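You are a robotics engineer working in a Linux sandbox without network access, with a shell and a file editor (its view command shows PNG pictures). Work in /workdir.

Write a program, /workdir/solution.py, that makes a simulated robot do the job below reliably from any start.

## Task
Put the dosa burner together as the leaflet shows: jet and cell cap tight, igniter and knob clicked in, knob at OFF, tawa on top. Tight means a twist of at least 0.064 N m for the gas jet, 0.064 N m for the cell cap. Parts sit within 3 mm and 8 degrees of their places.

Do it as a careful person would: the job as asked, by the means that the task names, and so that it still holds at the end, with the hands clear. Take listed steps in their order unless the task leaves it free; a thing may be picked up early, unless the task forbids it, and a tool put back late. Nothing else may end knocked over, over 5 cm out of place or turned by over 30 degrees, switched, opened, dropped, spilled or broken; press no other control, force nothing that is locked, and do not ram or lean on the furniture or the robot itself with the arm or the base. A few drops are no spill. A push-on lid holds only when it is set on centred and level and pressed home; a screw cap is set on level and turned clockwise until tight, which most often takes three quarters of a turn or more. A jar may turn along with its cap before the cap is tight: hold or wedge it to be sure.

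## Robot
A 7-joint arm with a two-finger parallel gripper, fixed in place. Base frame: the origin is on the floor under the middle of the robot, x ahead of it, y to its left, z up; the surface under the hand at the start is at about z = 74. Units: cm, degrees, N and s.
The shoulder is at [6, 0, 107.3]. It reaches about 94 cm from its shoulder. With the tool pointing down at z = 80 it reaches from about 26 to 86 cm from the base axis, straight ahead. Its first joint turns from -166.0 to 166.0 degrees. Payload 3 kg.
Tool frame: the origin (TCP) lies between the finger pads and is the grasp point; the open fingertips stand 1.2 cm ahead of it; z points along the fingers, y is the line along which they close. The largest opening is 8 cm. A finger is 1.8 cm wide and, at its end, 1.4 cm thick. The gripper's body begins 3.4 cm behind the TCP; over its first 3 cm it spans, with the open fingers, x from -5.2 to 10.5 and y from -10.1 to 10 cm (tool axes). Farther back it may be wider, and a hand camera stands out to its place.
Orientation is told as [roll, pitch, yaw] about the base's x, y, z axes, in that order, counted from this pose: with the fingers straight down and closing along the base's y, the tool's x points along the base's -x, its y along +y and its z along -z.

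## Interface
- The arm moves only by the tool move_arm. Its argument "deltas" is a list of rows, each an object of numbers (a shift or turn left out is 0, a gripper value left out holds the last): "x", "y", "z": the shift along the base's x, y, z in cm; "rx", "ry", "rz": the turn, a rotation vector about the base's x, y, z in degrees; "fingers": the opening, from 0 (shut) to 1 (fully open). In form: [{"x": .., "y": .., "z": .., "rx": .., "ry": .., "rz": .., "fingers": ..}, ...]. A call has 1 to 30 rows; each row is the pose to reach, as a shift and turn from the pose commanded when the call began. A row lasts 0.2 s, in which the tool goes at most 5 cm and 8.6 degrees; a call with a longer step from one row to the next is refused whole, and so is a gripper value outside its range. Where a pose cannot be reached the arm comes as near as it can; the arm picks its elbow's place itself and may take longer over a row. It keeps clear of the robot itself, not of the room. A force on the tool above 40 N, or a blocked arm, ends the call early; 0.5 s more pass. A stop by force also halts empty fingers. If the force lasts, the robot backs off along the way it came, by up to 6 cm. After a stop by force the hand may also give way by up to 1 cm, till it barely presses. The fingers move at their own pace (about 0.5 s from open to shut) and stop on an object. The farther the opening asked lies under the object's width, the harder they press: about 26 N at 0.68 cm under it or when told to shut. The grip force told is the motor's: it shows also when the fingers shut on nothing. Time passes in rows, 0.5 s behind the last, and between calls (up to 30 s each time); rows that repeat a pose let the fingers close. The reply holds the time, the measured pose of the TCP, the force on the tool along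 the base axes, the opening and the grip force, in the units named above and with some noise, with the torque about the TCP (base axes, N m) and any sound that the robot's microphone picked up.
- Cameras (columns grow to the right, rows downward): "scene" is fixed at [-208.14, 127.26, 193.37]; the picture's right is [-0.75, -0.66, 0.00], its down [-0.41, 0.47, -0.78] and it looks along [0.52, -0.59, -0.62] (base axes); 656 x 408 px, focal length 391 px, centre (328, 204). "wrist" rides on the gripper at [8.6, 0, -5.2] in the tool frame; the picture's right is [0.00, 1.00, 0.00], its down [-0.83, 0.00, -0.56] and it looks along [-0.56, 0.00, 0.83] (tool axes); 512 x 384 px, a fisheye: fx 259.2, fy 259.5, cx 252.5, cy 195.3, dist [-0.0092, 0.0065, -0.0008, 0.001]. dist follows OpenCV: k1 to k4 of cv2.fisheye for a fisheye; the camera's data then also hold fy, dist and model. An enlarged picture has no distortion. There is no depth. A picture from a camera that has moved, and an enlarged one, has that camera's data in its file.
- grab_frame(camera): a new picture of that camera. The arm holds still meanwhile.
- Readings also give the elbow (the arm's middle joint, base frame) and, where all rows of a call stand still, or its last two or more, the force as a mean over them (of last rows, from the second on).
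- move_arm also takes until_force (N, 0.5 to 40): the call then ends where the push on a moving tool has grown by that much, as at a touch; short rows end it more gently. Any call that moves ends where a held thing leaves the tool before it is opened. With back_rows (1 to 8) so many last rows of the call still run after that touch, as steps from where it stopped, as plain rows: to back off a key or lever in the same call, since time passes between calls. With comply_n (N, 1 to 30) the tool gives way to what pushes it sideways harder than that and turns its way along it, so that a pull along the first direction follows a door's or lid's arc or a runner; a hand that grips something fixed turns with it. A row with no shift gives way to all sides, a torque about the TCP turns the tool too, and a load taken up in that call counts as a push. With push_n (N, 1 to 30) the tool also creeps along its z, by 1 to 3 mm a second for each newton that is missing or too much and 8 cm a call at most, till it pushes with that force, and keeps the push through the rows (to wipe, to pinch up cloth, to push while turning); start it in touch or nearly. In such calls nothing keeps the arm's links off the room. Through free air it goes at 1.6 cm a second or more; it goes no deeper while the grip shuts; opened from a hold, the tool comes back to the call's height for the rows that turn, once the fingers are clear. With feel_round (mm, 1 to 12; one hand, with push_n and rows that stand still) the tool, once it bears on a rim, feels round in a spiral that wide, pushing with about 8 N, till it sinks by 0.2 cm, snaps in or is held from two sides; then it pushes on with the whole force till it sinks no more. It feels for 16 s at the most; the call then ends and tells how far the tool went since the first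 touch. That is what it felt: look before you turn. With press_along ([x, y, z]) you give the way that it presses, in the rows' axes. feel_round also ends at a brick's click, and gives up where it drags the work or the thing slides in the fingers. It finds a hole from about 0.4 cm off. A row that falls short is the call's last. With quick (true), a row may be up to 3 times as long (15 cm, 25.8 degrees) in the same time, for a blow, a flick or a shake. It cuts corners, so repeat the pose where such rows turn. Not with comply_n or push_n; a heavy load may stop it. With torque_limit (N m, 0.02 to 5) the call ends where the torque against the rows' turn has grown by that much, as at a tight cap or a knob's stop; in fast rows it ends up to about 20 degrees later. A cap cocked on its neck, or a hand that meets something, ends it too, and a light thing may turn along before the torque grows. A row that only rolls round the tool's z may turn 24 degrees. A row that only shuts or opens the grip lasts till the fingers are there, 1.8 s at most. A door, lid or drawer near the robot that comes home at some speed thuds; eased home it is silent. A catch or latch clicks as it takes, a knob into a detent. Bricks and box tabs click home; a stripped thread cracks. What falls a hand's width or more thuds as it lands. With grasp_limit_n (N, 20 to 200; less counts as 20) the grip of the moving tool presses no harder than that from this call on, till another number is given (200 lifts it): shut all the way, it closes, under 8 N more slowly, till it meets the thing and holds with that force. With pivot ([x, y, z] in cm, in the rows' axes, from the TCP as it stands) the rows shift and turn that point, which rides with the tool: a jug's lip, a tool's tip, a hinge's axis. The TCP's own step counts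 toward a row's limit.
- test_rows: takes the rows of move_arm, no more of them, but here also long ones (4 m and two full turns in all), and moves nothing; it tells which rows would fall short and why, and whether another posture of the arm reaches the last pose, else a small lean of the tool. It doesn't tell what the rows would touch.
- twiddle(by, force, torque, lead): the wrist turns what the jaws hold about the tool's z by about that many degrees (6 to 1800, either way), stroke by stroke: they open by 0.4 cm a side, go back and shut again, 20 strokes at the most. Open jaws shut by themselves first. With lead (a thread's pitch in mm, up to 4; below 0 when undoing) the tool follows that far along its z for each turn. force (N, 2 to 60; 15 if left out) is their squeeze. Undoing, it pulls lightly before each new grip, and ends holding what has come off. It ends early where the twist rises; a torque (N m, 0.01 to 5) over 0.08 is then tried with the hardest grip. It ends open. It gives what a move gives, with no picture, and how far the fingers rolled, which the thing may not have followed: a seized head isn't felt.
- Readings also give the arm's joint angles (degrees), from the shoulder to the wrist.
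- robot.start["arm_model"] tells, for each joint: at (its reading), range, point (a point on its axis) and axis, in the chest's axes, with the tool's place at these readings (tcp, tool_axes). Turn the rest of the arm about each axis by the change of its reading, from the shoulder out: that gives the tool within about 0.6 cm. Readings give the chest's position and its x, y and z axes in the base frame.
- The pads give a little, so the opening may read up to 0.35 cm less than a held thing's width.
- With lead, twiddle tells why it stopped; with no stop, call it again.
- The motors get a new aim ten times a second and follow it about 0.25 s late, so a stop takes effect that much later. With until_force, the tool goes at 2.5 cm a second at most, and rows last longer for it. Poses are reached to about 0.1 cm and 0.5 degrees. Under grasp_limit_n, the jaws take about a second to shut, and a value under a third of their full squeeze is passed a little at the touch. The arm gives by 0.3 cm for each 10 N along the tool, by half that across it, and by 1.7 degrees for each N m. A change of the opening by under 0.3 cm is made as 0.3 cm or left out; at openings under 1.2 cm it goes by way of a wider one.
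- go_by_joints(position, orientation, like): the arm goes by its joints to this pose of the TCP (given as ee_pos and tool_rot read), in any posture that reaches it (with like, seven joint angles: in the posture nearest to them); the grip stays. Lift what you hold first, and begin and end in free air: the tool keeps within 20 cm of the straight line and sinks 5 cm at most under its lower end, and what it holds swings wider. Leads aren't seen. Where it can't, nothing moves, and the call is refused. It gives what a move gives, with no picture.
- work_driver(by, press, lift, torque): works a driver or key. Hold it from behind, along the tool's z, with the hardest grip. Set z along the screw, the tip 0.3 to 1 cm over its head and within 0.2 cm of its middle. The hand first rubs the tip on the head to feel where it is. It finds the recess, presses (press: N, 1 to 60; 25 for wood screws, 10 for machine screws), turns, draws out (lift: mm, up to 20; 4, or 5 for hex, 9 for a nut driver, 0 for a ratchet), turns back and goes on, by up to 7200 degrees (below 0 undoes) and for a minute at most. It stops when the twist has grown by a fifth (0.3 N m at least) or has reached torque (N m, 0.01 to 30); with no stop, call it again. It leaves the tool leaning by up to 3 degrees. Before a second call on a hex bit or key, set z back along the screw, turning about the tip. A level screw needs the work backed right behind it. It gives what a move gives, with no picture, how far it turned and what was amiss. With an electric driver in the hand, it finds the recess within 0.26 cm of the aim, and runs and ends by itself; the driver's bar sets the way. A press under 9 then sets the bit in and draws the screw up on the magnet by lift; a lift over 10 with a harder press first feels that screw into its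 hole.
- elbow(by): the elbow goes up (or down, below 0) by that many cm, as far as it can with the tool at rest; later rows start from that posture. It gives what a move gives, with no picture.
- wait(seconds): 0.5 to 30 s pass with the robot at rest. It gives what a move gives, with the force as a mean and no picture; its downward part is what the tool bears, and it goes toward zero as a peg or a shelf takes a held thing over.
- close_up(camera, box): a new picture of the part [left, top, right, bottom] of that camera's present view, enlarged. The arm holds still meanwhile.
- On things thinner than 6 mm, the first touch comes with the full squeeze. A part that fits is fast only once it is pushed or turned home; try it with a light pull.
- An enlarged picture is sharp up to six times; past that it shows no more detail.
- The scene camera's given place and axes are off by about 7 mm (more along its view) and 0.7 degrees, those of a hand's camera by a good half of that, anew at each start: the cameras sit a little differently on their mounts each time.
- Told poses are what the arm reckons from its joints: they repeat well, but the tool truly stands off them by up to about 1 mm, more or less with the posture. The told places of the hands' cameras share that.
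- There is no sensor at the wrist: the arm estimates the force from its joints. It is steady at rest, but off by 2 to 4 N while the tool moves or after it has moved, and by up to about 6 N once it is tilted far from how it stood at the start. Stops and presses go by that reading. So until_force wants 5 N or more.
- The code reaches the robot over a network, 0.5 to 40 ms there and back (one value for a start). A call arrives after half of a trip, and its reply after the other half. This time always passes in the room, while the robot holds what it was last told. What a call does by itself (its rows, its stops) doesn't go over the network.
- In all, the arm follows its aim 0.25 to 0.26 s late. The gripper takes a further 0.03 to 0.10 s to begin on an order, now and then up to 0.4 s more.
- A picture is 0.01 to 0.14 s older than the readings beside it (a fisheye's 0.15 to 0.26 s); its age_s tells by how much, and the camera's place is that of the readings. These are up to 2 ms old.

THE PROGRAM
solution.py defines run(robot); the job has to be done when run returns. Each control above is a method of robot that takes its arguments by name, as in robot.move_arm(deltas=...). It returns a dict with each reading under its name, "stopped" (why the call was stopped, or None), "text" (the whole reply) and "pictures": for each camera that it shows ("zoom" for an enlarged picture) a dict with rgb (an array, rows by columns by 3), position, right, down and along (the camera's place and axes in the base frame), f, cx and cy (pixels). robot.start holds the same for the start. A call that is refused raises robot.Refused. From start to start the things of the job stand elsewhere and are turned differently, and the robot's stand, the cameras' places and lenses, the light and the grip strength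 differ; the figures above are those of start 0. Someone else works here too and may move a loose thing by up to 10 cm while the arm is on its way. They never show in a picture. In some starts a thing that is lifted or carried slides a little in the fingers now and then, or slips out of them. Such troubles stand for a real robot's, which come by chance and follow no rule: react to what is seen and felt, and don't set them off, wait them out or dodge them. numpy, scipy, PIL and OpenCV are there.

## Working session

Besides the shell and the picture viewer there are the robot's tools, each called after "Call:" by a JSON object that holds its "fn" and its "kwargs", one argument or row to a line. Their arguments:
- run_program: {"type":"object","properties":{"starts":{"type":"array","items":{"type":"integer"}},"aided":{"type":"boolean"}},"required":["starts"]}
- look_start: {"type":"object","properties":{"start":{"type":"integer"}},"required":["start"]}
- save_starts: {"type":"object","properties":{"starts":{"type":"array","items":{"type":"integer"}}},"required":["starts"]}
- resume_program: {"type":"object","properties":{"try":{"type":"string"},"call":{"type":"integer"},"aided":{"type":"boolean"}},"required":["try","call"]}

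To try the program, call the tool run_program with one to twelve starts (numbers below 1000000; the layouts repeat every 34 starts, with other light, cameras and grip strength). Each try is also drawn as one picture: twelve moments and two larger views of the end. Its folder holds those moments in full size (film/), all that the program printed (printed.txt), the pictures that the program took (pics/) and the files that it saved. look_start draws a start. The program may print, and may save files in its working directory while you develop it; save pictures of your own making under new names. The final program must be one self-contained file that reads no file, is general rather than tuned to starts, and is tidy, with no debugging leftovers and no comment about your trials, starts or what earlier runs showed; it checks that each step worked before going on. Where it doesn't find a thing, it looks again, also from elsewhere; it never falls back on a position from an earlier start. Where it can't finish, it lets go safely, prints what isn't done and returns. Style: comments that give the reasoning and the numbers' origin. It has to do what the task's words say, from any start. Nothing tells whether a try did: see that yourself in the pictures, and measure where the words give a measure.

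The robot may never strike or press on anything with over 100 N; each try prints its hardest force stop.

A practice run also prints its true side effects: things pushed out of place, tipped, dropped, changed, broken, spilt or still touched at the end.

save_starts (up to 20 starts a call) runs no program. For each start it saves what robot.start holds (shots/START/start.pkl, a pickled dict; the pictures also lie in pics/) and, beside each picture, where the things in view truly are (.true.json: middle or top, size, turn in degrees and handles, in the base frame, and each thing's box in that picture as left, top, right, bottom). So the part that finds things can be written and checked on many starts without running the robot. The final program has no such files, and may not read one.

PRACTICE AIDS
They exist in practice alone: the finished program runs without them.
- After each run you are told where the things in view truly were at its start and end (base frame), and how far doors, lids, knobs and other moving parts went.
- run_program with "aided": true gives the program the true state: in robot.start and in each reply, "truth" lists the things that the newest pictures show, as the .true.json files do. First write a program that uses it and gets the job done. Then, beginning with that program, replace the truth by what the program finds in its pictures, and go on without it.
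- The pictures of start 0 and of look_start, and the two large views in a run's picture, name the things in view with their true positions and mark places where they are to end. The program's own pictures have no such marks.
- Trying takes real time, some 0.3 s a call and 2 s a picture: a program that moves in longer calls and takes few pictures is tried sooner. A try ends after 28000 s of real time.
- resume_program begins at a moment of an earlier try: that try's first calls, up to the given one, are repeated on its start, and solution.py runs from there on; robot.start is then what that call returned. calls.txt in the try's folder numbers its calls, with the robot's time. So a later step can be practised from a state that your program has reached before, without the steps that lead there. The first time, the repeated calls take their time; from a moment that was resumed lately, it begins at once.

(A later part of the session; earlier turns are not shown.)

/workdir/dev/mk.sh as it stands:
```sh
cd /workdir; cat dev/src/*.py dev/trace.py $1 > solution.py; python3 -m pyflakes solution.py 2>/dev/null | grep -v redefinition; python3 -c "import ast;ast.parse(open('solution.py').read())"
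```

```bash
cd /workdir && bash dev/mk.sh && cat dev/lib.py && nproc && free -g | head -2
```

```text
import glob,pickle,sys,types
_src=''.join(open(f).read() for f in sorted(glob.glob('/workdir/dev/src/*.py')))
open('/workdir/dev/built.py','w').write(_src)
from built import *
np.set_printoptions(suppress=True,linewidth=170,precision=3)
def ld(f): return pickle.load(open(f,'rb'))
def overlay(view,items,sc=2,gamma=.75):
    im=cv2.resize(view.rgb[...,::-1],None,fx=sc,fy=sc,interpolation=cv2.INTER_CUBIC)
    im=(255*(im/255.)**gamma).astype(np.uint8)
    for it in items:
        shape,pose=it[:2]
        P,_=seen_edges(view,shape,pose,it[2] if len(it)>2 else ())
        for u,v in (view.project(pose(P))+.5)*sc-.5: cv2.circle(im,(int(round(u)),int(round(v))),1,(0,255,0),-1)
    return im
def sheet(ims,cols,size,out='/workdir/dev/m.png',labels=None):
    L=[]
    for k,i in enumerate(ims):
        i=cv2.resize(i,(size,int(size*i.shape[0]/i.shape[1])),interpolation=cv2.INTER_AREA)
        if labels: cv2.putText(i,str(labels[k]),(3,13),0,.45,(0,255,255),1)
        L.append(i)
    h=max(i.shape[0] for i in L); L=[np.pad(i,((0,h-i.shape[0]),(0,0),(0,0))) for i in L]
    while len(L)%cols: L.append(np.zeros_like(L[0]))
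    cv2.imwrite(out,np.vstack([np.hstack(L[i:i+cols]) for i in range(0,len(L),cols)]))
def true_pose(t):
    n=t['name'].split()[-1]; z=t['foot_top_z'][0]
    P=level((*t['centre'][:2],z),t['yaw'])
    if n=='tawa': P=P@Pose((-6.6,0,0))
    if n=='body': P=level(P((0,1.42,SHEET_Z-z)),t['yaw'])
    if n=='igniter' and t['tilt']>45: P=level(t['centre'],t['yaw'])@Pose((0,0,0),turn('y',-90))@Pose((0,0,-1.7))
    return P
def ldview(f,mount=np.zeros(6)):
    p=ld(f); return View(p['pic'],p.get('mount',mount),Pose(*p['tool']),p['width'])
class FakeArm: pass
def ldd(f):
    """a debug pickle -> view, bench, dict"""
    d=ld(f); p=dict(d['pic']); p['rgb']=cv2.imdecode(p['rgb'],1); v=View(p,d['mount'],Pose(*d['tool']),d['width'],d['tint'])
    a=FakeArm(); a.mount=d['mount']; a.tint=d['tint']; b=Bench(a); b.body=Pose(*d['body'])
    for k in ('loose','fitted','holders'): setattr(b,k,{n:Pose(*x) for n,x in d[k].items()})
    d['pose']=d['pose'] and Pose(*d['pose']); d['held']=d['held'] and Pose(*d['held'])
    return v,b,d
def rel(b,pose):
    q=b.body.inv()@pose; return f'{q.p.round(2)} tilt {q.tilt:.1f} yaw {q.yaw if not is_lying(q) else foot_bearing(q):.1f}'
2
               total        used        free      shared  buff/cache   available
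Mem:               3           0           3           0           0           3
```

Call:
{"fn": "run_program", "kwargs": {
  "starts": [0,1,3,5,8,11],
  "aided": true
}}

```text
start 0: the program ran to its end; ended at 666 s after 437 calls; force stops 0; side effects: none; picture: runs/027_start0/film.png
truly, at the start (base frame, cm): steel burner body middle [49.6, 39.7, 78.7], turned -45.0 degrees; drip pan middle [14.9, 59.9, 75.7], turned -131.0 degrees; burner cup middle [38.5, 57.0, 76.3], turned -46.0 degrees; flame ring middle [32.4, 51.0, 75.8], turned -46.0 degrees; burner top middle [29.7, 43.3, 75.7], turned 43.0 degrees; round pan stand middle [33.2, 73.1, 78.0], turned -46.0 degrees; igniter cell middle [74.2, 8.6, 77.5], turned -40.0 degrees; black iron tawa middle [71.5, 20.2, 77.4], turned -130.0 degrees; gas jet middle [29.1, 55.0, 75.7], turned -41.0 degrees; spark igniter middle [44.4, 67.2, 75.6], turned 65.0 degrees; gas knob middle [68.9, 3.3, 76.2], turned -40.0 degrees; cell cap middle [56.6, 14.9, 75.9], turned -40.0 degrees; parts board middle [71.1, 19.7, 75.1], turned -40.0 degrees
truly, at the end (base frame, cm): steel burner body middle [49.6, 39.6, 78.7], turned -45.0 degrees; drip pan middle [50.6, 40.7, 81.9], turned -45.0 degrees; flame ring middle [50.6, 40.7, 84.6], turned -114.0 degrees; burner top middle [32.3, 41.5, 74.8], turned 37.0 degrees; round pan stand middle [33.2, 73.1, 78.0], turned -46.0 degrees; black iron tawa middle [71.5, 20.2, 77.4], turned -130.0 degrees; parts board middle [30.1, 63.1, 75.1], turned -46.0 degrees
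pan: the arm stopped on its way: stopped in row 9: the held thing left the tool; the commanded pose is now the measured one
top: the arm stopped on its way: stopped in row 9: the held thing left the tool; the commanded pose is now the measured one
top: it is nowhere to be seen
top: it is nowhere to be seen
top: it is nowhere to be seen
not done: top

start 1: the program ran to its end; ended at 890 s after 487 calls; force stops 0; side effects: none; picture: runs/027_start1/film.png
truly, at the start (base frame, cm): steel burner body middle [50.6, 40.6, 78.7], turned -43.0 degrees; drip pan middle [14.8, 60.2, 75.7], turned 161.0 degrees; burner cup middle [40.7, 56.7, 76.3], turned -178.0 degrees; flame ring middle [32.1, 49.5, 75.8], turned -45.0 degrees; burner top middle [22.8, 45.1, 75.7], turned 0.0 degrees; round pan stand middle [32.7, 71.6, 78.0], turned -45.0 degrees; igniter cell middle [73.1, 10.6, 77.5], turned -47.0 degrees; black iron tawa middle [71.8, 22.4, 77.4], turned -137.0 degrees; gas jet middle [27.8, 52.5, 75.7], turned 118.0 degrees; spark igniter middle [45.7, 65.8, 75.6], turned 123.0 degrees; gas knob middle [67.2, 6.0, 76.2], turned -47.0 degrees; cell cap middle [56.4, 19.0, 75.9], turned -47.0 degrees; parts board middle [29.7, 61.5, 75.1], turned -45.0 degrees
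truly, at the end (base frame, cm): steel burner body middle [50.5, 40.4, 78.7], turned -43.0 degrees; black iron tawa middle [52.3, 34.8, 89.6], turned -82.0 degrees; gas knob middle [48.2, 27.5, 82.7], turned -43.0 degrees; cell cap middle [37.7, 37.4, 82.1], turned -119.0 degrees
pan: the arm stopped on its way: stopped in row 4: the held thing left the tool; the commanded pose is now the measured one
cap: it is no longer where it was

start 3: the program ran to its end; ended at 758 s after 416 calls; force stops 0; side effects: none; picture: runs/027_start3/film.png
truly, at the start (base frame, cm): steel burner body middle [44.3, 41.5, 78.7], turned -47.0 degrees; drip pan middle [13.4, 62.1, 75.7], turned -45.0 degrees; burner cup middle [33.0, 59.2, 76.3], turned -45.0 degrees; flame ring middle [24.4, 55.1, 75.8], turned -122.0 degrees; burner top middle [18.4, 49.0, 75.7], turned -68.0 degrees; round pan stand middle [27.5, 75.2, 78.0], turned -45.0 degrees; igniter cell middle [67.6, 12.9, 77.5], turned -47.0 degrees; black iron tawa middle [66.2, 24.7, 77.4], turned -137.0 degrees; spark igniter middle [37.4, 65.0, 75.6], turned 98.0 degrees; gas knob middle [61.7, 8.3, 76.2], turned -47.0 degrees; cell cap middle [50.9, 21.2, 75.9], turned -47.0 degrees; parts board middle [65.8, 24.3, 75.1], turned -47.0 degrees
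truly, at the end (base frame, cm): steel burner body middle [44.3, 41.3, 78.7], turned -47.0 degrees; drip pan middle [45.3, 42.3, 81.9], turned -47.0 degrees; round pan stand middle [45.3, 42.3, 84.2], turned -47.0 degrees; black iron tawa middle [45.8, 35.8, 89.6], turned -86.0 degrees; gas knob middle [41.3, 28.6, 82.7], turned -48.0 degrees; cell cap middle [31.4, 39.1, 82.1], turned -118.0 degrees
igniter: a finger met something on its way down

start 5: the program ran to its end; ended at 727 s after 398 calls; force stops 0; side effects: none; picture: runs/027_start5/film.png
truly, at the start (base frame, cm): steel burner body middle [54.4, 36.8, 78.7], turned -42.0 degrees; drip pan middle [23.0, 59.3, 75.7], turned -37.0 degrees; burner cup middle [45.3, 55.6, 76.3], turned -45.0 degrees; flame ring middle [39.2, 49.5, 75.8], turned -45.0 degrees; burner top middle [32.3, 39.9, 75.7], turned -19.0 degrees; round pan stand middle [39.7, 71.6, 78.0], turned -45.0 degrees; igniter cell middle [80.0, 10.6, 77.5], turned -46.0 degrees; black iron tawa middle [78.6, 22.4, 77.4], turned -136.0 degrees; gas jet middle [36.2, 56.6, 75.7], turned 92.0 degrees; spark igniter middle [49.6, 64.2, 75.6], turned 52.0 degrees; gas knob middle [74.2, 5.9, 76.2], turned -46.0 degrees; cell cap middle [63.2, 18.7, 75.9], turned -46.0 degrees; parts board middle [78.1, 22.0, 75.1], turned -46.0 degrees
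truly, at the end (base frame, cm): steel burner body middle [54.7, 37.5, 78.7], turned -40.0 degrees; drip pan middle [55.6, 38.7, 81.9], turned -39.0 degrees; burner cup middle [55.6, 38.7, 83.1], turned 7.0 degrees; flame ring middle [55.7, 38.7, 84.6], turned 29.0 degrees; burner top middle [55.8, 38.7, 85.5], turned 50.0 degrees; round pan stand middle [39.7, 71.6, 78.0], turned -45.0 degrees; black iron tawa middle [78.6, 22.4, 77.4], turned -136.0 degrees; gas knob middle [74.2, 5.9, 76.2], turned -46.0 degrees; cell cap middle [42.2, 33.8, 82.1], turned -134.0 degrees; parts board middle [36.8, 61.5, 75.1], turned -45.0 degrees
ring: the arm stopped on its way: stopped in row 10: the held thing left the tool; the commanded pose is now the measured one
ring: the arm stopped on its way: stopped in row 5: the held thing left the tool; the commanded pose is now the measured one
cap: the body is not where it was
cap: the arm stopped on its way: stopped in row 5: the held thing left the tool; the commanded pose is now the measured one
cap: the body is not where it was
cap: the body is not where it was
not done: cap

start 8: the program ran to its end; ended at 923 s after 539 calls; force stops 1, the hardest at 40 N; side effects: none; picture: runs/027_start8/film.png
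truly, at the start (base frame, cm): steel burner body middle [46.5, 36.7, 78.7], turned -46.0 degrees; drip pan middle [11.6, 54.9, 75.7], turned -113.0 degrees; burner cup middle [35.2, 52.0, 76.3], turned -44.0 degrees; flame ring middle [25.5, 44.9, 75.8], turned 66.0 degrees; burner top middle [20.2, 39.0, 75.7], turned -178.0 degrees; round pan stand middle [29.3, 67.9, 78.0], turned -44.0 degrees; igniter cell middle [69.2, 4.6, 77.5], turned -45.0 degrees; black iron tawa middle [67.4, 16.3, 77.4], turned -135.0 degrees; gas knob middle [63.5, -0.3, 76.2], turned -45.0 degrees; cell cap middle [52.2, 12.2, 75.9], turned -45.0 degrees; parts board middle [67.0, 15.9, 75.1], turned -45.0 degrees
truly, at the end (base frame, cm): steel burner body middle [46.2, 36.3, 78.7], turned -46.0 degrees; drip pan middle [47.3, 37.3, 81.9], turned -46.0 degrees; burner cup middle [47.3, 37.3, 83.1], turned 27.0 degrees; flame ring middle [47.3, 37.4, 84.6], turned 134.0 degrees; burner top middle [47.2, 37.4, 85.5], turned -159.0 degrees; round pan stand middle [47.3, 37.4, 84.2], turned -137.0 degrees; black iron tawa middle [67.4, 16.3, 77.4], turned -135.0 degrees; spark igniter middle [50.3, 40.3, 83.0], turned 53.0 degrees; gas knob middle [43.4, 23.5, 82.7], turned -47.0 degrees; cell cap middle [33.4, 33.9, 82.1], turned 38.0 degrees; parts board middle [67.0, 15.9, 75.1], turned -45.0 degrees
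tawa: it is no longer where it was
tawa: it is no longer where it was
tawa: it is no longer where it was
tawa: it is no longer where it was
not done: tawa

start 11: the program ran to its end; ended at 714 s after 401 calls; force stops 0; side effects: none; picture: runs/027_start11/film.png
truly, at the start (base frame, cm): steel burner body middle [47.2, 42.9, 78.7], turned -46.0 degrees; drip pan middle [14.3, 58.1, 75.7], turned -40.0 degrees; burner cup middle [34.6, 57.2, 76.3], turned -44.0 degrees; flame ring middle [28.6, 51.0, 75.8], turned -44.0 degrees; burner top middle [23.3, 45.0, 75.7], turned -44.0 degrees; round pan stand middle [28.7, 73.1, 78.0], turned -44.0 degrees; igniter cell middle [71.1, 14.8, 77.5], turned -45.0 degrees; black iron tawa middle [69.4, 26.5, 77.4], turned -135.0 degrees; gas jet middle [29.4, 59.0, 75.7], turned -44.0 degrees; spark igniter middle [40.8, 64.0, 77.0], turned -44.0 degrees; gas knob middle [65.3, 10.0, 76.2], turned -45.0 degrees; cell cap middle [54.1, 22.6, 75.9], turned -45.0 degrees; parts board middle [69.0, 26.1, 75.1], turned -45.0 degrees
truly, at the end (base frame, cm): steel burner body middle [47.3, 42.9, 78.7], turned -46.0 degrees; drip pan middle [48.3, 43.9, 81.9], turned -45.0 degrees; round pan stand middle [48.3, 43.9, 84.2], turned -46.0 degrees; black iron tawa middle [48.9, 37.3, 89.6], turned -85.0 degrees; gas knob middle [44.4, 30.1, 82.7], turned -46.0 degrees; cell cap middle [34.4, 40.5, 82.1], turned -118.0 degrees
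truly, parts that move: dosa box inner wall turns from 90 (shut) to 0 (open) degrees: -0 at the start, -0 to -0 on the way, -0 at the end
```

```bash
cd /workdir && cut -c1-170 runs/027_start3/trace.txt
```

```text
19 body True (array([45.36, 42.44, 81.25]), -46.8) [ 0.09 -0.07 -0.02 -0.3  -0.12  0.86] [-0.01 -0.05]
26 survey jet[-25.  -0.] cup[-21.   2.] tawa[27. 10.] knob[ 36. -12.] stand[-36.   9.] pan[-36. -10.] cap[ 19. -11.] ring[-24.  -7.] cell[37. -4.] igniter[-22.  11.] MISS
30 exam jet  [-25.62   0.12  -6.39] tilt 0.6 yaw 46.8 m 0.57 T [-25.6   0.   -6.2] 0 2 
      grasp twist 44 lean 0 open 2.9 cost 0.0 room 0.03
33 look2 jet [-25.59   0.05  -6.25] tilt 0.4 yaw 46.8 m 0.34
40 held jet 1.51
43 inhand jet  [-0.03  0.02 -0.01] [-0.02  0.88  0.  ] m 0.57
      body True [-0.01  0.09] 0.63 n 318
47   lower True [-0.04  0.03  2.12] tilt 0.4 yaw -24.2 [-0.5, 1.5, 2.5]
47 inserted True [-0.04  0.03  2.12] tilt 0.4 yaw -24.2 twist -4
      48 twiddle 360.0 84.77 None 
      49 twiddle 360.0 84.71 None 
      50 twiddle 360.0 84.67 None 
      51 twiddle 135.0 84.69 the twist at the wrist rose to the torque asked for 
      body True [ 0.03 -0.03] 0.66 n 496
57 exam jet  [-0.01 -0.01  1.53] tilt 0.7 yaw 0.0 m 0.51 T [ 0.  -0.1  1.5] 0 163 
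57 ===== jet True t=194
61 exam pan  [-36.32  -9.89  -6.25] tilt 0.0 yaw 1.1 m 0.53 T [-36.2  -9.9  -6.2] 0 2 
      grasp twist -3 lean 0 open 7.1 cost 0.0 room 3.00
64 look2 pan [-36.25  -9.92  -6.18] tilt 0.2 yaw 1.8 m 0.44
71 held pan 5.6
75 inhand pan  [-0.09 -0.02 -0.08] [-0.28  0.23 -0.33] m 0.36
      body True [0.02 0.04] 0.49 n 73
79   lower True [-0.02  0.07  0.  ] tilt 0.4 yaw -0.3 [0.3, 0.1, 1.7]
79 inserted True [-0.02  0.07  0.  ] tilt 0.4 yaw -0.3 twist 31
      body True [-0.   -0.08] 0.62 n 191
      body True [-0.  0.] 0.62 n 203
86 exam pan  [-0.02  0.01 -0.02] tilt 0.3 yaw -2.2 m 0.35 T [-0.   0.1 -0. ] 0 -0 
86 ===== pan True t=230
90 exam igniter  [-23.4   10.45  -5.65] tilt 90.0 yaw 143.4 m 0.69 T [-22.    9.4  -6.5] 90 -126 holder [-21.11  11.59  -6.25]
      grasp twist 32 lean 0 open 2.5 cost 0.0 room -0.75
93 look2 igniter [-23.39  10.42  -5.55] tilt 90.1 yaw 143.6 m 0.60
95   lower True tips -4.98 [1.5, 0.8, 1.3]
95 !!!! igniter: a finger met something on its way down
102 exam igniter  [-23.4   10.44  -5.61] tilt 89.9 yaw 143.3 m 0.70 T [-22.    9.4  -6.5] 90 -126 holder [-21.11  11.59  -6.25]
      grasp twist -58 lean 0 open 4.7 cost 1.3 room -0.22
105 look2 igniter [-23.39  10.42  -5.56] tilt 90.0 yaw 143.4 m 0.70
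112 held igniter 3.3
115   lower True [ -0.7  -10.77   0.57] tilt 90.2 yaw 115.1 [1.2, 0.4, 4.1]
122 exam igniter  [ -0.52 -10.62   0.59] tilt 90.1 yaw 115.1 m 0.54 T [  0.2 -12.1  -0. ] 90 25 
      grasp twist 21 lean 45 open 2.5 cost 0.0 room 0.75
126 look2 igniter [ -0.52 -10.63   0.61] tilt 90.1 yaw 115.5 m 0.35
133 held igniter 1.11
137 inhand igniter  [ 0.01 -0.02 -0.06] [ 0.11 -0.15  0.74] m 0.64
      body True [-0.    0.12] 0.71 n 146
141   lower True [-0.02  4.3   0.93] tilt 0.2 yaw 112.1 [-0.6, -2.1, -0.2]
      142 move_arm {'push_n': 9, 'feel_round': 2, 'press_along': [0, 0, -1]} [48.92, 45.98, 83.9] [-0.5, -3.9, 2.0]  stopped in row 5: it sank and bears again, or is held
143 inserted True [0.21 4.03 0.23] tilt 0.3 yaw 113.5 twist 21
      body True [ 0.05 -0.14] 0.67 n 201
150 exam igniter  [0.02 4.27 0.33] tilt 0.4 yaw 113.5 m 0.65 T [-0.   4.3  0.2] 0 107 
156   lower True tips 3.03 [0.7, -0.4, 3.4]
      157 move_arm {'push_n': 15} [48.63, 45.35, 85.44] [0.1, -1.1, 15.2]  
      158 move_arm {'push_n': 23} [48.63, 45.33, 85.35] [-4.9, -3.1, 21.7] snap 
      body True [-0.02 -0.03] 0.67 n 203
164 exam igniter  [0.02 4.25 0.19] tilt 0.2 yaw 113.5 m 0.63 T [0.  4.3 0. ] 0 106 
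164 ===== igniter True t=333
168 exam cup  [-20.75   2.56  -6.29] tilt 0.2 yaw 46.8 m 0.61 T [-20.7   2.5  -6.2] 0 2 
      grasp twist -89 lean 0 open 7.1 cost 0.0 room 1.88
171 look2 cup [-20.75   2.54  -6.25] tilt 0.5 yaw 46.8 m 0.57
178 held cup 5.77
181 inhand cup  [-0.04 -0.04 -0.04] [-0.14  0.05 -0.03] m 0.40
      body True [0.04 0.04] 0.66 n 288
185   lower True [ 0.03 -0.04  0.58] tilt 0.1 yaw 119.8 [0.9, 0.2, 2.7]
185 inserted True [ 0.03 -0.04  0.58] tilt 0.1 yaw 119.8 twist 2
      body True [-0.04 -0.03] 0.66 n 352
192 exam cup  [-0.01 -0.01  0.55] tilt 0.2 yaw 119.8 m 0.62 T [-0.   0.   0.5] 0 75 
192 ===== cup True t=368
196 exam ring  [-23.66  -6.55  -6.27] tilt 1.3 yaw 46.8 m 0.59 T [-23.6  -6.6  -6.2] 0 -75 
      grasp twist 18 lean 0 open 7.2 cost 0.0 room 2.28
199 look2 ring [-23.63  -6.56  -6.19] tilt 0.3 yaw 46.8 m 0.48
206 held ring 5.8
209 inhand ring  [ 0.04 -0.02 -0.03] [ 0.01 -0.12  0.  ] m 0.39
      body True [0.02 0.01] 0.68 n 368
213   lower True [-0.01  0.05  2.49] tilt 0.2 yaw 7.9 [1.2, 1.2, 0.4]
213 inserted True [-0.01  0.05  2.49] tilt 0.2 yaw 7.9 twist 4
      body True [-0.03 -0.02] 0.69 n 395
220 exam ring  [-0.03  0.01  2.52] tilt 0.3 yaw 7.9 m 0.51 T [0.  0.1 2.5] 0 -114 
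220 ===== ring True t=401
227 exam top  [-23.34 -15.14  -6.23] tilt 0.3 yaw 46.8 m 0.68 T [-23.3 -15.1  -6.2] 0 -21 
      grasp twist 20 lean 0 open 5.5 cost 0.0 room 2.62
230 look2 top [-23.34 -15.13  -6.23] tilt 0.2 yaw 46.8 m 0.46
237 held top 4.12
240 inhand top  [ 0.05 -0.01 -0.09] [-0.08  0.06  0.  ] m 0.34
      body True [0.01 0.1 ] 0.63 n 265
244   lower True [-0.03  0.    3.85] tilt 0.2 yaw 0.3 [0.0, -2.4, 2.3]
      245 move_arm {'push_n': 9, 'feel_round': 2, 'press_along': [0, 0, -1]} [45.45, 42.34, 86.65] [2.5, -0.1, 8.3]   the tool went since the first touch: [0.03, -0.15, 0
246 inserted True [ 0.07 -0.08  3.83] tilt 0.2 yaw 0.1 twist 2
      body True [ 0.11 -0.11] 0.60 n 405
253 exam top  [-0.04  0.02  3.58] tilt 0.2 yaw 0.1 m 0.61 T [-0.  -0.   3.5] 0 -67 
253 ===== top True t=454
257 exam cell  [36.57 -3.86 -6.22] tilt 0.4 yaw 46.8 m 0.63 T [36.6 -3.9 -6.2] 0 -0 holder [36.57 -3.88 -6.25]
      grasp twist 0 lean 0 open 2.7 cost 0.0 room 2.23
260 look2 cell [36.57 -3.87 -6.24] tilt 0.3 yaw 46.8 m 0.71
267 held cell 1.33
271 inhand cell  [ 0.01 -0.01 -0.05] [-0.72 -0.83 -0.05] m 0.65
      body True [-0.12  0.05] 0.63 n 102
276   lower False [ -7.19 -12.33  -2.36] tilt 0.1 yaw 88.0 [1.4, 2.5, 4.1]
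276 inserted True [ -7.19 -12.33  -2.36] tilt 0.1 yaw 88.0 twist -4
      body True [-0.03  0.  ] 0.74 n 112
283 exam cell  [ -7.2  -12.34  -3.6 ] tilt 0.2 yaw 88.0 m 0.46 T [ -7.2 -12.3  -3.7] 0 41 holder [36.72 -3.93 -6.25]
283 ===== cell True t=493
287 exam cap  [ 19.23 -10.49  -6.39] tilt 0.3 yaw 46.9 m 0.47 T [ 19.2 -10.5  -6.2] 0 -0 
      grasp twist 107 lean 0 open 4.1 cost 0.0 room 1.97
290 look2 cap [ 19.21 -10.53  -6.2 ] tilt 0.6 yaw 47.6 m 0.44
297 held cap 2.73
301 inhand cap  [ 0.    0.01 -0.04] [ 0.11  1.71 -0.03] m 0.37
      body True [0.04 0.01] 0.53 n 135
305   lower True [ -7.18 -12.33   0.45] tilt 0.4 yaw -31.9 [-1.0, -3.0, 1.6]
305 inserted True [ -7.18 -12.33   0.45] tilt 0.4 yaw -31.9 twist -4
      306 twiddle 360.0 83.04 None 
      307 twiddle 360.0 82.85 None 
      308 twiddle 324.0 82.7 the twist at the wrist rose to the torque asked for 
      body True [-0.07 -0.05] 0.23 n 32
314 exam cap  [ -7.14 -12.34  -0.19] tilt 2.3 yaw -0.2 m 0.37 T [ -7.1 -12.4  -0. ] 0 -71 
314 ===== cap True t=623
318 exam knob  [ 36.05 -11.49  -6.13] tilt 2.3 yaw -1.2 m 0.51 T [ 36.1 -11.4  -6.2] 0 -0 
      grasp twist 34 lean 0 open 2.5 cost 0.0 room 1.97
321 look2 knob [ 36.05 -11.45  -6.11] tilt 0.5 yaw -0.3 m 0.58
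328 held knob 1.13
331 inhand knob  [-0.04 -0.01 -0.05] [-0.14  0.45  0.14] m 0.51
      body True [0.06 0.03] 0.57 n 105
335   lower True [  7.26 -12.23   1.01] tilt 0.2 yaw 0.1 [-1.3, -0.5, 2.8]
      336 move_arm {'push_n': 9, 'feel_round': 2, 'press_along': [0, 0, -1]} [41.28, 28.56, 83.88] [0.9, 0.3, 4.9]  stopped in row 5: it sank and bears again, or is held 
337 inserted True [  7.28 -12.4    0.33] tilt 0.1 yaw -0.3 twist 4
      body True [0. 0.] 0.45 n 18
      body True [0. 0.] 0.45 n 18
344 exam knob  [  7.24 -12.37   0.24] tilt 0.7 yaw -2.7 m 0.57 T [  7.3 -12.4   0.2] 0 -1 
350   lower True tips 2.83 [0.9, 0.1, 3.1]
      351 move_arm {'push_n': 15} [41.34, 28.72, 85.26] [0.3, -1.0, 13.9]  
      352 move_arm {'push_n': 23} [41.35, 28.74, 85.24] [-2.3, -3.0, 24.5]  
      353 move_arm {'push_n': 30} [41.33, 28.73, 85.17] [-4.5, -4.6, 30.0] snap 
      body True [0. 0.] 0.66 n 17
      body True [0. 0.] 0.66 n 17
359 exam knob  [  7.22 -12.36   0.16] tilt 0.9 yaw -2.7 m 0.56 T [  7.3 -12.4   0.2] 0 -1 
359 ===== knob True t=681
363 exam stand  [-36.2    9.39  -6.15] tilt 0.1 yaw 91.8 m 0.50 T [-36.2   9.4  -6.2] 0 2 
      grasp twist 17 lean 0 open 2.0 cost 0.0 room 3.00
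366 look2 stand [-36.2    9.4   -6.16] tilt 0.2 yaw 91.9 m 0.50
373 held stand 0.6
377 inhand stand  [-0.04 -0.07 -0.1 ] [-0.18  0.33  0.05] m 0.48
      body True [ 0.03 -0.07] 0.58 n 319
381   lower True [-0.02  0.01  0.06] tilt 0.3 yaw 89.8 [4.2, -1.1, -0.5]
381 inserted True [-0.02  0.01  0.06] tilt 0.3 yaw 89.8 twist 44
      body True [-0.02 -0.05] 0.56 n 516
      body True [0. 0.] 0.56 n 515
388 exam stand  [-0.02 -0.01  0.04] tilt 0.4 yaw 89.6 m 0.48 T [-0.  0. -0.] 0 -0 
388 ===== stand True t=719
392 exam tawa  [27.07  9.8  -6.16] tilt 0.0 yaw -89.8 m 0.54 T [27.1  9.8 -6.2] 0 -90 
      grasp twist 23 lean 8 open 3.6 cost 0.0 room 3.00
395 look2 tawa [27.06  9.81 -6.09] tilt 0.2 yaw -89.5 m 0.19
402 held tawa 2.2
408   lower True [-0.07  0.04  6.22] tilt 1.0 yaw -38.7 [1.7, 0.1, -2.0]
408 inserted True [-0.07  0.04  6.22] tilt 1.0 yaw -38.7 twist 58
      body True [ 0.   -0.06] 0.64 n 52
      body True [-0. -0.] 0.64 n 52
415 exam tawa  [-0.09  0.09  5.96] tilt 0.1 yaw -39.0 m 0.50 T [-0.   0.2  6. ] 0 -39 
415 ===== tawa True t=756
real 1374.3175828456879 cpu 53.466823756
```

View /workdir/runs/027_start3/film.png

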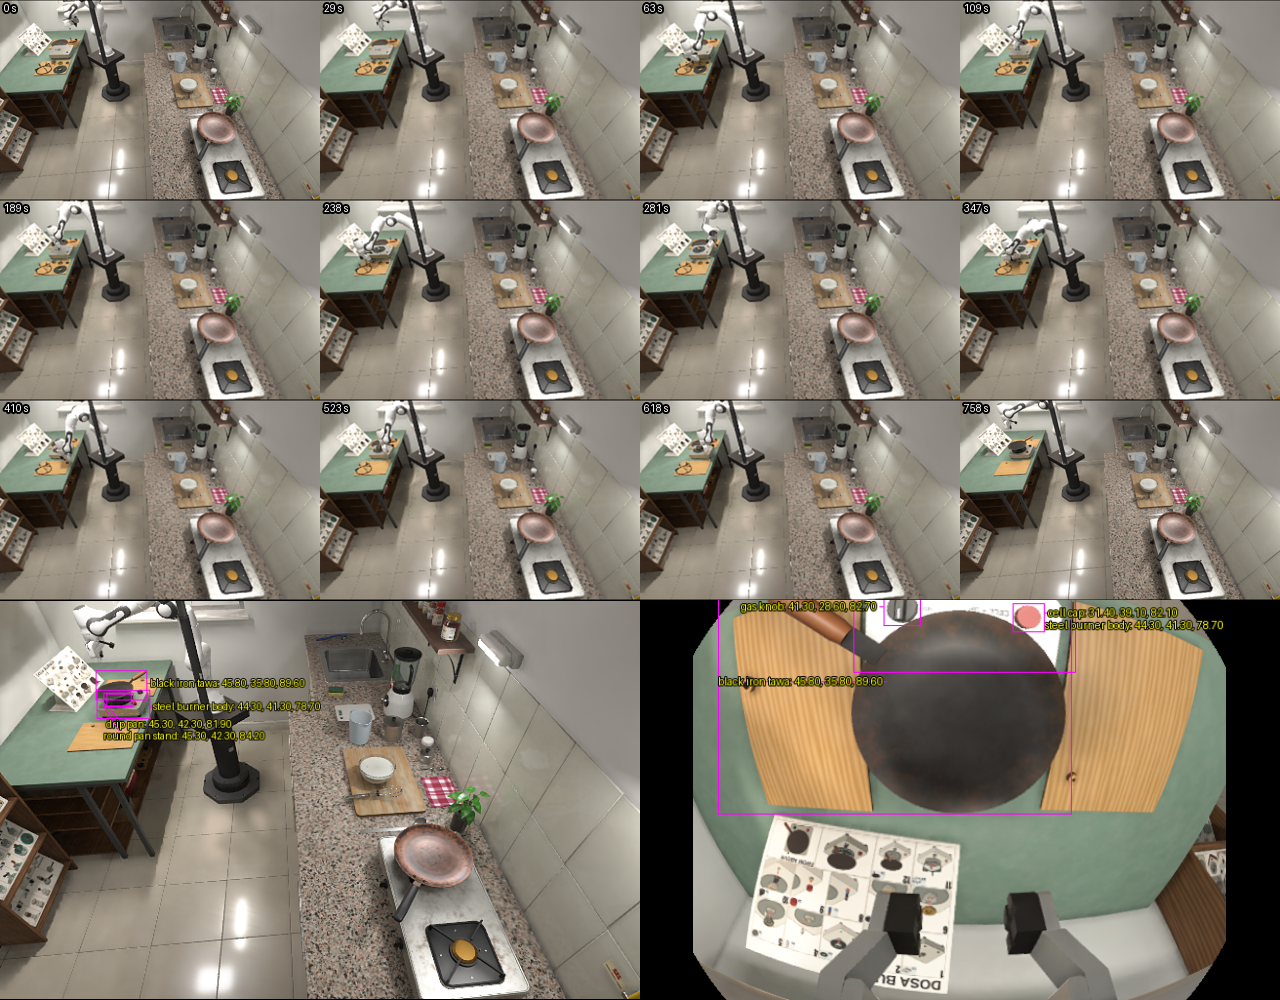

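```bash
cd /workdir && for s in 0 5; do echo == $s; grep -v "^      body True" runs/027_start$s/trace.txt | grep -v twiddle | cut -c1-150 | awk 'NR>8' | grep -v "inserted\|  grasp"; done
```

```text
== 0
56 exam jet  [-0.01 -0.    1.47] tilt 0.8 yaw 0.0 m 0.52 T [ 0.1 -0.1  1.5] 0 -59 
56 ===== jet True t=180
60 exam pan  [-38.9  -11.61  -6.18] tilt 0.2 yaw -86.5 m 0.54 T [-38.8 -11.5  -6.2] 0 -86 
63 look2 pan [-38.89 -11.61  -6.18] tilt 0.1 yaw -86.8 m 0.41
70 held pan 5.6
      71 move_arm {} [23.0, 55.36, 87.3] [-0.3, 0.4, 0.9] thud stopped in row 9: the held thing left the tool; the commanded pose is now the measured 
71 !!!! pan: the arm stopped on its way: stopped in row 9: the held thing left the tool; the commanded pose is now the measured one
80 exam pan NO [-38.89 -11.61  -6.25] tilt 0.0 yaw -86.8 m 0.08 T [-34.  -10.1  -6.2] 0 -77 
87 exam pan  [-34.07 -10.13  -6.26] tilt 0.7 yaw -77.6 m 0.50 T [-34.  -10.1  -6.2] 0 -77 
90 look2 pan [-34.07 -10.21  -6.2 ] tilt 0.0 yaw -77.5 m 0.42
97 held pan 5.6
101 inhand pan  [-0.04 -0.02  0.49] [ 0.   -0.01  1.49] m 0.21
105   lower True [0.   0.01 0.02] tilt 0.2 yaw 0.1 [-0.7, 0.8, 0.5]
112 exam pan  [-0.04  0.03 -0.04] tilt 0.3 yaw 0.6 m 0.30 T [ 0.1 -0.  -0. ] 0 -0 
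112 ===== pan True t=250
116 exam igniter  [-23.87  15.92  -5.61] tilt 90.0 yaw 109.2 m 0.59 T [-23.2  14.4  -6.5] 90 -161 holder [-20.13  12.26  -6.25]
119 look2 igniter [-23.88  15.98  -5.66] tilt 90.4 yaw 109.3 m 0.53
126 held igniter 1.08
130   lower True [ -0.27 -10.59   0.47] tilt 90.0 yaw 98.3 [0.2, -0.1, 1.8]
137 exam igniter  [ -0.93 -10.9    0.56] tilt 89.8 yaw 122.5 m 0.44 T [  0.1 -12.4  -0.2] 90 -148 
141 look2 igniter [ -0.94 -10.9    0.58] tilt 90.0 yaw 123.0 m 0.34
148 held igniter 1.08
152 inhand igniter  [ 0.02 -0.05  0.06] [ 0.13  2.3  -0.  ] m 0.70
156   lower True [-0.01  4.29  0.94] tilt 0.1 yaw 48.0 [-0.6, 1.9, 0.0]
      157 move_arm {'push_n': 9, 'feel_round': 2, 'press_along': [0, 0, -1]} [54.62, 43.85, 84.02] [0.1, 0.8, -1.2]  stopped in row 5: it sank and bea
165 exam igniter  [-0.02  4.27  0.31] tilt 0.6 yaw 48.3 m 0.61 T [0.1 4.3 0.2] 0 82 
171   lower True tips 3.04 [0.3, 0.5, 2.5]
      172 move_arm {'push_n': 15} [53.62, 43.73, 85.33] [-3.0, -1.0, 13.9] snap 
178 exam igniter  [0.   4.24 0.19] tilt 0.4 yaw 48.2 m 0.60 T [0.1 4.2 0. ] 0 82 
178 ===== igniter True t=337
182 exam cup  [-20.14   3.16  -6.36] tilt 0.5 yaw 44.8 m 0.54 T [-20.    3.   -6.2] 0 -1 
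185 look2 cup [-20.12   3.09  -6.26] tilt 0.2 yaw 44.8 m 0.54
192 held cup 5.74
195 inhand cup  [ 0.01 -0.03 -0.09] [-0.2  -0.33  0.02] m 0.32
199   lower True [ 0.01 -0.01  0.64] tilt 0.3 yaw 103.6 [-0.7, 1.1, 0.8]
206 exam cup  [ 0.   -0.02  0.56] tilt 0.3 yaw 103.6 m 0.63 T [ 0.1 -0.1  0.5] 0 58 
206 ===== cup True t=373
210 exam ring  [-20.19  -5.5   -6.25] tilt 0.2 yaw 44.8 m 0.52 T [-20.1  -5.5  -6.2] 0 -1 
213 look2 ring [-20.2   -5.49  -6.25] tilt 0.4 yaw 44.8 m 0.43
220 held ring 5.84
223 inhand ring  [ 0.01 -0.03  0.03] [ 0.11 -0.37  0.2 ] m 0.35
227   lower True [-0.01 -0.02  2.5 ] tilt 0.1 yaw -23.8 [-0.5, 0.0, -0.4]
234 exam ring  [-0.03 -0.02  2.53] tilt 0.2 yaw -23.8 m 0.43 T [ 0.1 -0.   2.5] 0 -69 
234 ===== ring True t=407
238 exam top  [-16.68 -12.9   -6.25] tilt 0.2 yaw 44.8 m 0.45 T [-16.6 -12.9  -6.2] 0 88 
242 look2 top [-16.67 -12.93  -6.23] tilt 0.6 yaw 44.8 m 0.39
249 held top 4.09
      250 move_arm {} [32.28, 43.05, 88.71] [0.9, 1.1, 0.5] thud stopped in row 9: the held thing left the tool; the commanded pose is now the measure
250 !!!! top: the arm stopped on its way: stopped in row 9: the held thing left the tool; the commanded pose is now the measured one
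259 exam top NO [-16.68 -12.93  -6.25] tilt 0.0 yaw 44.8 m 0.03 T [-13.5 -12.3  -7.2] 180 82 
266 exam top NO [-13.55 -12.97  -6.28] tilt 0.0 yaw 44.8 m 0.11 T [-13.5 -12.3  -7.2] 180 82 
273 exam top NO [-14.34 -12.26  -6.24] tilt 0.0 yaw 44.8 m 0.12 T [-13.5 -12.3  -7.2] 180 82 
280 exam top NO [-13.26 -12.98  -6.22] tilt 0.0 yaw 44.8 m 0.17 T [-13.5 -12.3  -7.2] 180 82 
287 exam top NO [-13.37 -13.03  -6.27] tilt 0.0 yaw 44.8 m 0.12 T [-13.5 -12.3  -7.2] 180 82 
294 exam top NO [-14.66 -12.81  -6.27] tilt 0.0 yaw 44.8 m 0.10 T [-13.5 -12.3  -7.2] 180 82 
315 !!!! top: it is nowhere to be seen
328 exam top NO [-13.33 -12.99  -6.27] tilt 0.0 yaw 44.8 m 0.12 T [-13.5 -12.3  -7.2] 180 82 
338 exam top NO [-12.85 -13.06  -6.25] tilt 0.0 yaw 44.8 m 0.11 T [-13.5 -12.3  -7.2] 180 82 
354 exam top NO [-14.29 -12.29  -6.24] tilt 0.0 yaw 44.8 m 0.14 T [-13.5 -12.3  -7.2] 180 82 
365 exam top NO [-14.69 -12.82  -6.27] tilt 0.0 yaw 44.8 m 0.09 T [-13.5 -12.3  -7.2] 180 82 
372 !!!! top: it is nowhere to be seen
385 exam top NO [-13.33 -13.01  -6.27] tilt 0.0 yaw 44.8 m 0.11 T [-13.5 -12.3  -7.2] 180 82 
392 exam top NO [-2.88  4.66  0.01] tilt 0.0 yaw 44.8 m 0.07 T [-13.5 -12.3  -7.2] 180 82 
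399 exam top NO [-13.27 -12.97  -6.23] tilt 0.0 yaw 44.8 m 0.18 T [-13.5 -12.3  -7.2] 180 82 
415 exam top NO [-14.17 -12.35  -6.25] tilt 0.0 yaw 44.8 m 0.13 T [-13.5 -12.3  -7.2] 180 82 
426 exam top NO [-14.67 -12.81  -6.27] tilt 0.0 yaw 44.8 m 0.10 T [-13.5 -12.3  -7.2] 180 82 
433 !!!! top: it is nowhere to be seen
436 ===== top False t=664
436 !!!! not done: top
real 809.8739845752716 cpu 52.508302799
== 5
57 exam jet  [-0.01  0.    1.48] tilt 1.0 yaw 0.1 m 0.55 T [-0.   0.   1.5] 0 110 
57 ===== jet True t=181
61 exam pan  [-38.47  -5.5   -6.31] tilt 0.4 yaw 6.0 m 0.50 T [-38.5  -5.6  -6.2] 0 5 
64 look2 pan [-38.45  -5.55  -6.23] tilt 0.1 yaw 5.9 m 0.33
71 held pan 5.64
75 inhand pan  [-0.02 -0.05 -0.06] [-0.04  0.12  0.34] m 0.26
79   lower True [ 0.03  0.02 -0.02] tilt 0.2 yaw 0.0 [-0.9, -0.3, -1.1]
86 exam pan  [ 0.02  0.02 -0.02] tilt 0.2 yaw 2.0 m 0.32 T [-0.   0.1 -0. ] 0 -0 
86 ===== pan True t=217
90 exam igniter  [-22.16  17.52  -5.63] tilt 89.7 yaw 93.6 m 0.59 T [-22.2  15.8  -6.5] 90 -177 holder [-18.95  15.65  -6.25]
93 look2 igniter [-22.17  17.5   -5.6 ] tilt 90.3 yaw 93.7 m 0.67
100 held igniter 3.28
104   lower True [  0.08 -10.66   0.52] tilt 90.0 yaw 88.9 [-1.3, -0.6, 0.3]
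111 exam igniter  [ -0.21 -10.69   0.55] tilt 90.3 yaw 89.1 m 0.54 T [ -0.3 -12.4  -0.2] 90 179 
115 look2 igniter [ -0.23 -10.72   0.6 ] tilt 89.9 yaw 90.1 m 0.28
122 held igniter 1.08
126 inhand igniter  [ 0.02 -0.04  0.01] [ 0.09  0.07 -0.07] m 0.66
130   lower False [0.02 4.23 0.37] tilt 0.1 yaw 128.1 [-0.3, 0.1, 0.4]
137 exam igniter  [-0.01  4.26  0.28] tilt 0.5 yaw 128.1 m 0.57 T [-0.   4.2  0.2] 0 179 
143   lower True tips 3.03 [-0.9, -0.6, 1.0]
      144 move_arm {'push_n': 15} [58.28, 41.07, 85.32] [-5.8, -2.8, 14.9] snap 
150 exam igniter  [-0.01  4.26  0.17] tilt 0.3 yaw 128.1 m 0.59 T [-0.1  4.4  0. ] 0 178 
150 ===== igniter True t=304
154 exam cup  [-19.4    6.5   -6.34] tilt 0.2 yaw 41.7 m 0.61 T [-19.4   6.5  -6.2] 0 -3 
157 look2 cup [-19.39   6.46  -6.28] tilt 0.2 yaw 41.8 m 0.54
164 held cup 5.76
167 inhand cup  [ 0.04 -0.   -0.  ] [-0.02 -0.05  0.  ] m 0.33
171   lower True [ 0.02 -0.06  0.54] tilt 0.3 yaw 96.2 [0.1, -0.6, 0.7]
178 exam cup  [ 0.03 -0.03  0.56] tilt 0.2 yaw 96.2 m 0.64 T [ 0.  -0.1  0.5] 0 52 
178 ===== cup True t=339
182 exam ring  [-19.88  -2.13  -6.26] tilt 0.5 yaw 41.7 m 0.55 T [-19.8  -2.1  -6.2] 0 -3 
185 look2 ring [-19.85  -2.17  -6.22] tilt 0.4 yaw 41.8 m 0.47
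192 held ring 5.84
      193 move_arm {} [44.52, 45.69, 88.09] [0.2, -0.8, 0.2] thud stopped in row 10: the held thing left the tool; the commanded pose is now the measu
193 !!!! ring: the arm stopped on its way: stopped in row 10: the held thing left the tool; the commanded pose is now the measured one
202 exam ring NO [-19.86  -2.17  -6.25] tilt 0.0 yaw 41.8 m 0.07 T [-16.3  -1.8  -6.2] 0 7 
209 exam ring  [-16.31  -1.7   -6.33] tilt 1.1 yaw 41.7 m 0.52 T [-16.3  -1.8  -6.2] 0 7 
213 look2 ring [-16.31  -1.77  -6.2 ] tilt 0.2 yaw 41.7 m 0.53
220 held ring 5.88
      221 move_arm {} [42.03, 47.42, 88.23] [-1.3, -0.6, -0.2]  stopped in row 5: the held thing left the tool; the commanded pose is now the measured
221 !!!! ring: the arm stopped on its way: stopped in row 5: the held thing left the tool; the commanded pose is now the measured one
230 exam ring  [-16.35  -1.8   -6.35] tilt 1.1 yaw 41.7 m 0.53 T [-16.4  -1.8  -6.2] 0 8 
234 look2 ring [-16.35  -1.88  -6.21] tilt 0.3 yaw 41.8 m 0.52
241 held ring 5.88
245 inhand ring  [-0.   -0.05 -0.06] [ 0.03 -0.16 -0.11] m 0.33
249   lower True [-0.04  0.01  2.5 ] tilt 0.2 yaw 112.2 [-1.7, 0.8, 0.7]
256 exam ring  [-0.02  0.    2.5 ] tilt 0.2 yaw 112.2 m 0.50 T [-0.   0.1  2.5] 0 78 
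256 ===== ring True t=441
260 exam top  [-18.61 -13.79  -6.21] tilt 0.2 yaw 41.7 m 0.49 T [-18.6 -13.8  -6.2] 0 24 
263 look2 top [-18.62 -13.8   -6.22] tilt 0.1 yaw 41.7 m 0.54
270 held top 4.08
273 inhand top  [ 0.03 -0.05 -0.03] [-0.1   0.44  0.03] m 0.30
277   lower True [ 0.05 -0.    3.79] tilt 0.2 yaw 112.0 [-4.4, -5.1, 14.0]
      278 move_arm {'push_n': 9, 'feel_round': 2, 'press_along': [0, 0, -1]} [55.19, 37.6, 86.72] [1.1, -1.1, 6.4]   the tool went since the first tou
286 exam top  [ 0.03 -0.02  3.58] tilt 0.2 yaw 116.0 m 0.55 T [-0.  -0.   3.5] 0 98 
286 ===== top True t=494
290 exam cell  [36.56 -3.85 -6.29] tilt 0.5 yaw 41.7 m 0.75 T [36.4 -3.9 -6.2] 0 -4 holder [36.55 -3.87 -6.25]
293 look2 cell [36.54 -3.88 -6.17] tilt 0.9 yaw 41.7 m 0.76
300 held cell 1.32
304 inhand cell  [-0.   -0.04  0.05] [-0.34 -0.57  0.01] m 0.63
309   lower False [ -7.2  -12.29  -2.35] tilt 0.1 yaw 79.9 [-0.9, 0.3, 0.9]
316 exam cell  [ -7.2  -12.33  -3.67] tilt 0.2 yaw 79.9 m 0.44 T [ -7.2 -12.4  -3.7] 0 34 holder [36.69 -3.95 -6.25]
316 ===== cell True t=532
320 exam cap  [18.71 -9.13 -6.34] tilt 0.0 yaw 41.9 m 0.46 T [18.7 -9.1 -6.2] 0 -4 
324 look2 cap [18.69 -9.1  -6.25] tilt 0.8 yaw 42.7 m 0.35
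331 held cap 2.76
335 inhand cap  [-0.02 -0.03 -0.01] [ 0.22  1.64 -0.02] m 0.43
339   lower True [ -7.18 -12.35   0.44] tilt 0.3 yaw -56.3 [-0.3, 0.4, 1.6]
      body False [0. 0.] 0.18 n 32
348 !!!! cap: the body is not where it was
357 body True (array([55.29, 37.78, 81.25]), -45.7) [ 0.18  0.67 -0.85 -0.36 -0.03 -0.37] [-0.02 -0.04]
361 exam cap  [ -6.34 -12.67  -0.32] tilt 2.3 yaw 3.8 m 0.35 T [ -6.4 -12.9  -0. ] 0 -90 
364 look2 cap [ -6.41 -12.82  -0.01] tilt 0.6 yaw 4.0 m 0.46
371 held cap 2.76
      372 move_arm {} [41.69, 33.57, 89.26] [-2.2, 0.1, 1.2]  stopped in row 5: the held thing left the tool; the commanded pose is now the measured o
372 !!!! cap: the arm stopped on its way: stopped in row 5: the held thing left the tool; the commanded pose is now the measured one
      body False [0. 0.] 0.16 n 31
381 !!!! cap: the body is not where it was
390 body True (array([55.58, 38.67, 81.25]), -39.4) [ 0.18  0.67 -0.85 -0.36 -0.03 -0.37] [-0.02 -0.04]
      body False [0. 0.] 0.13 n 29
394 !!!! cap: the body is not where it was
397 ===== cap False t=726
397 !!!! not done: cap
real 1163.4534995555878 cpu 50.729113915
```

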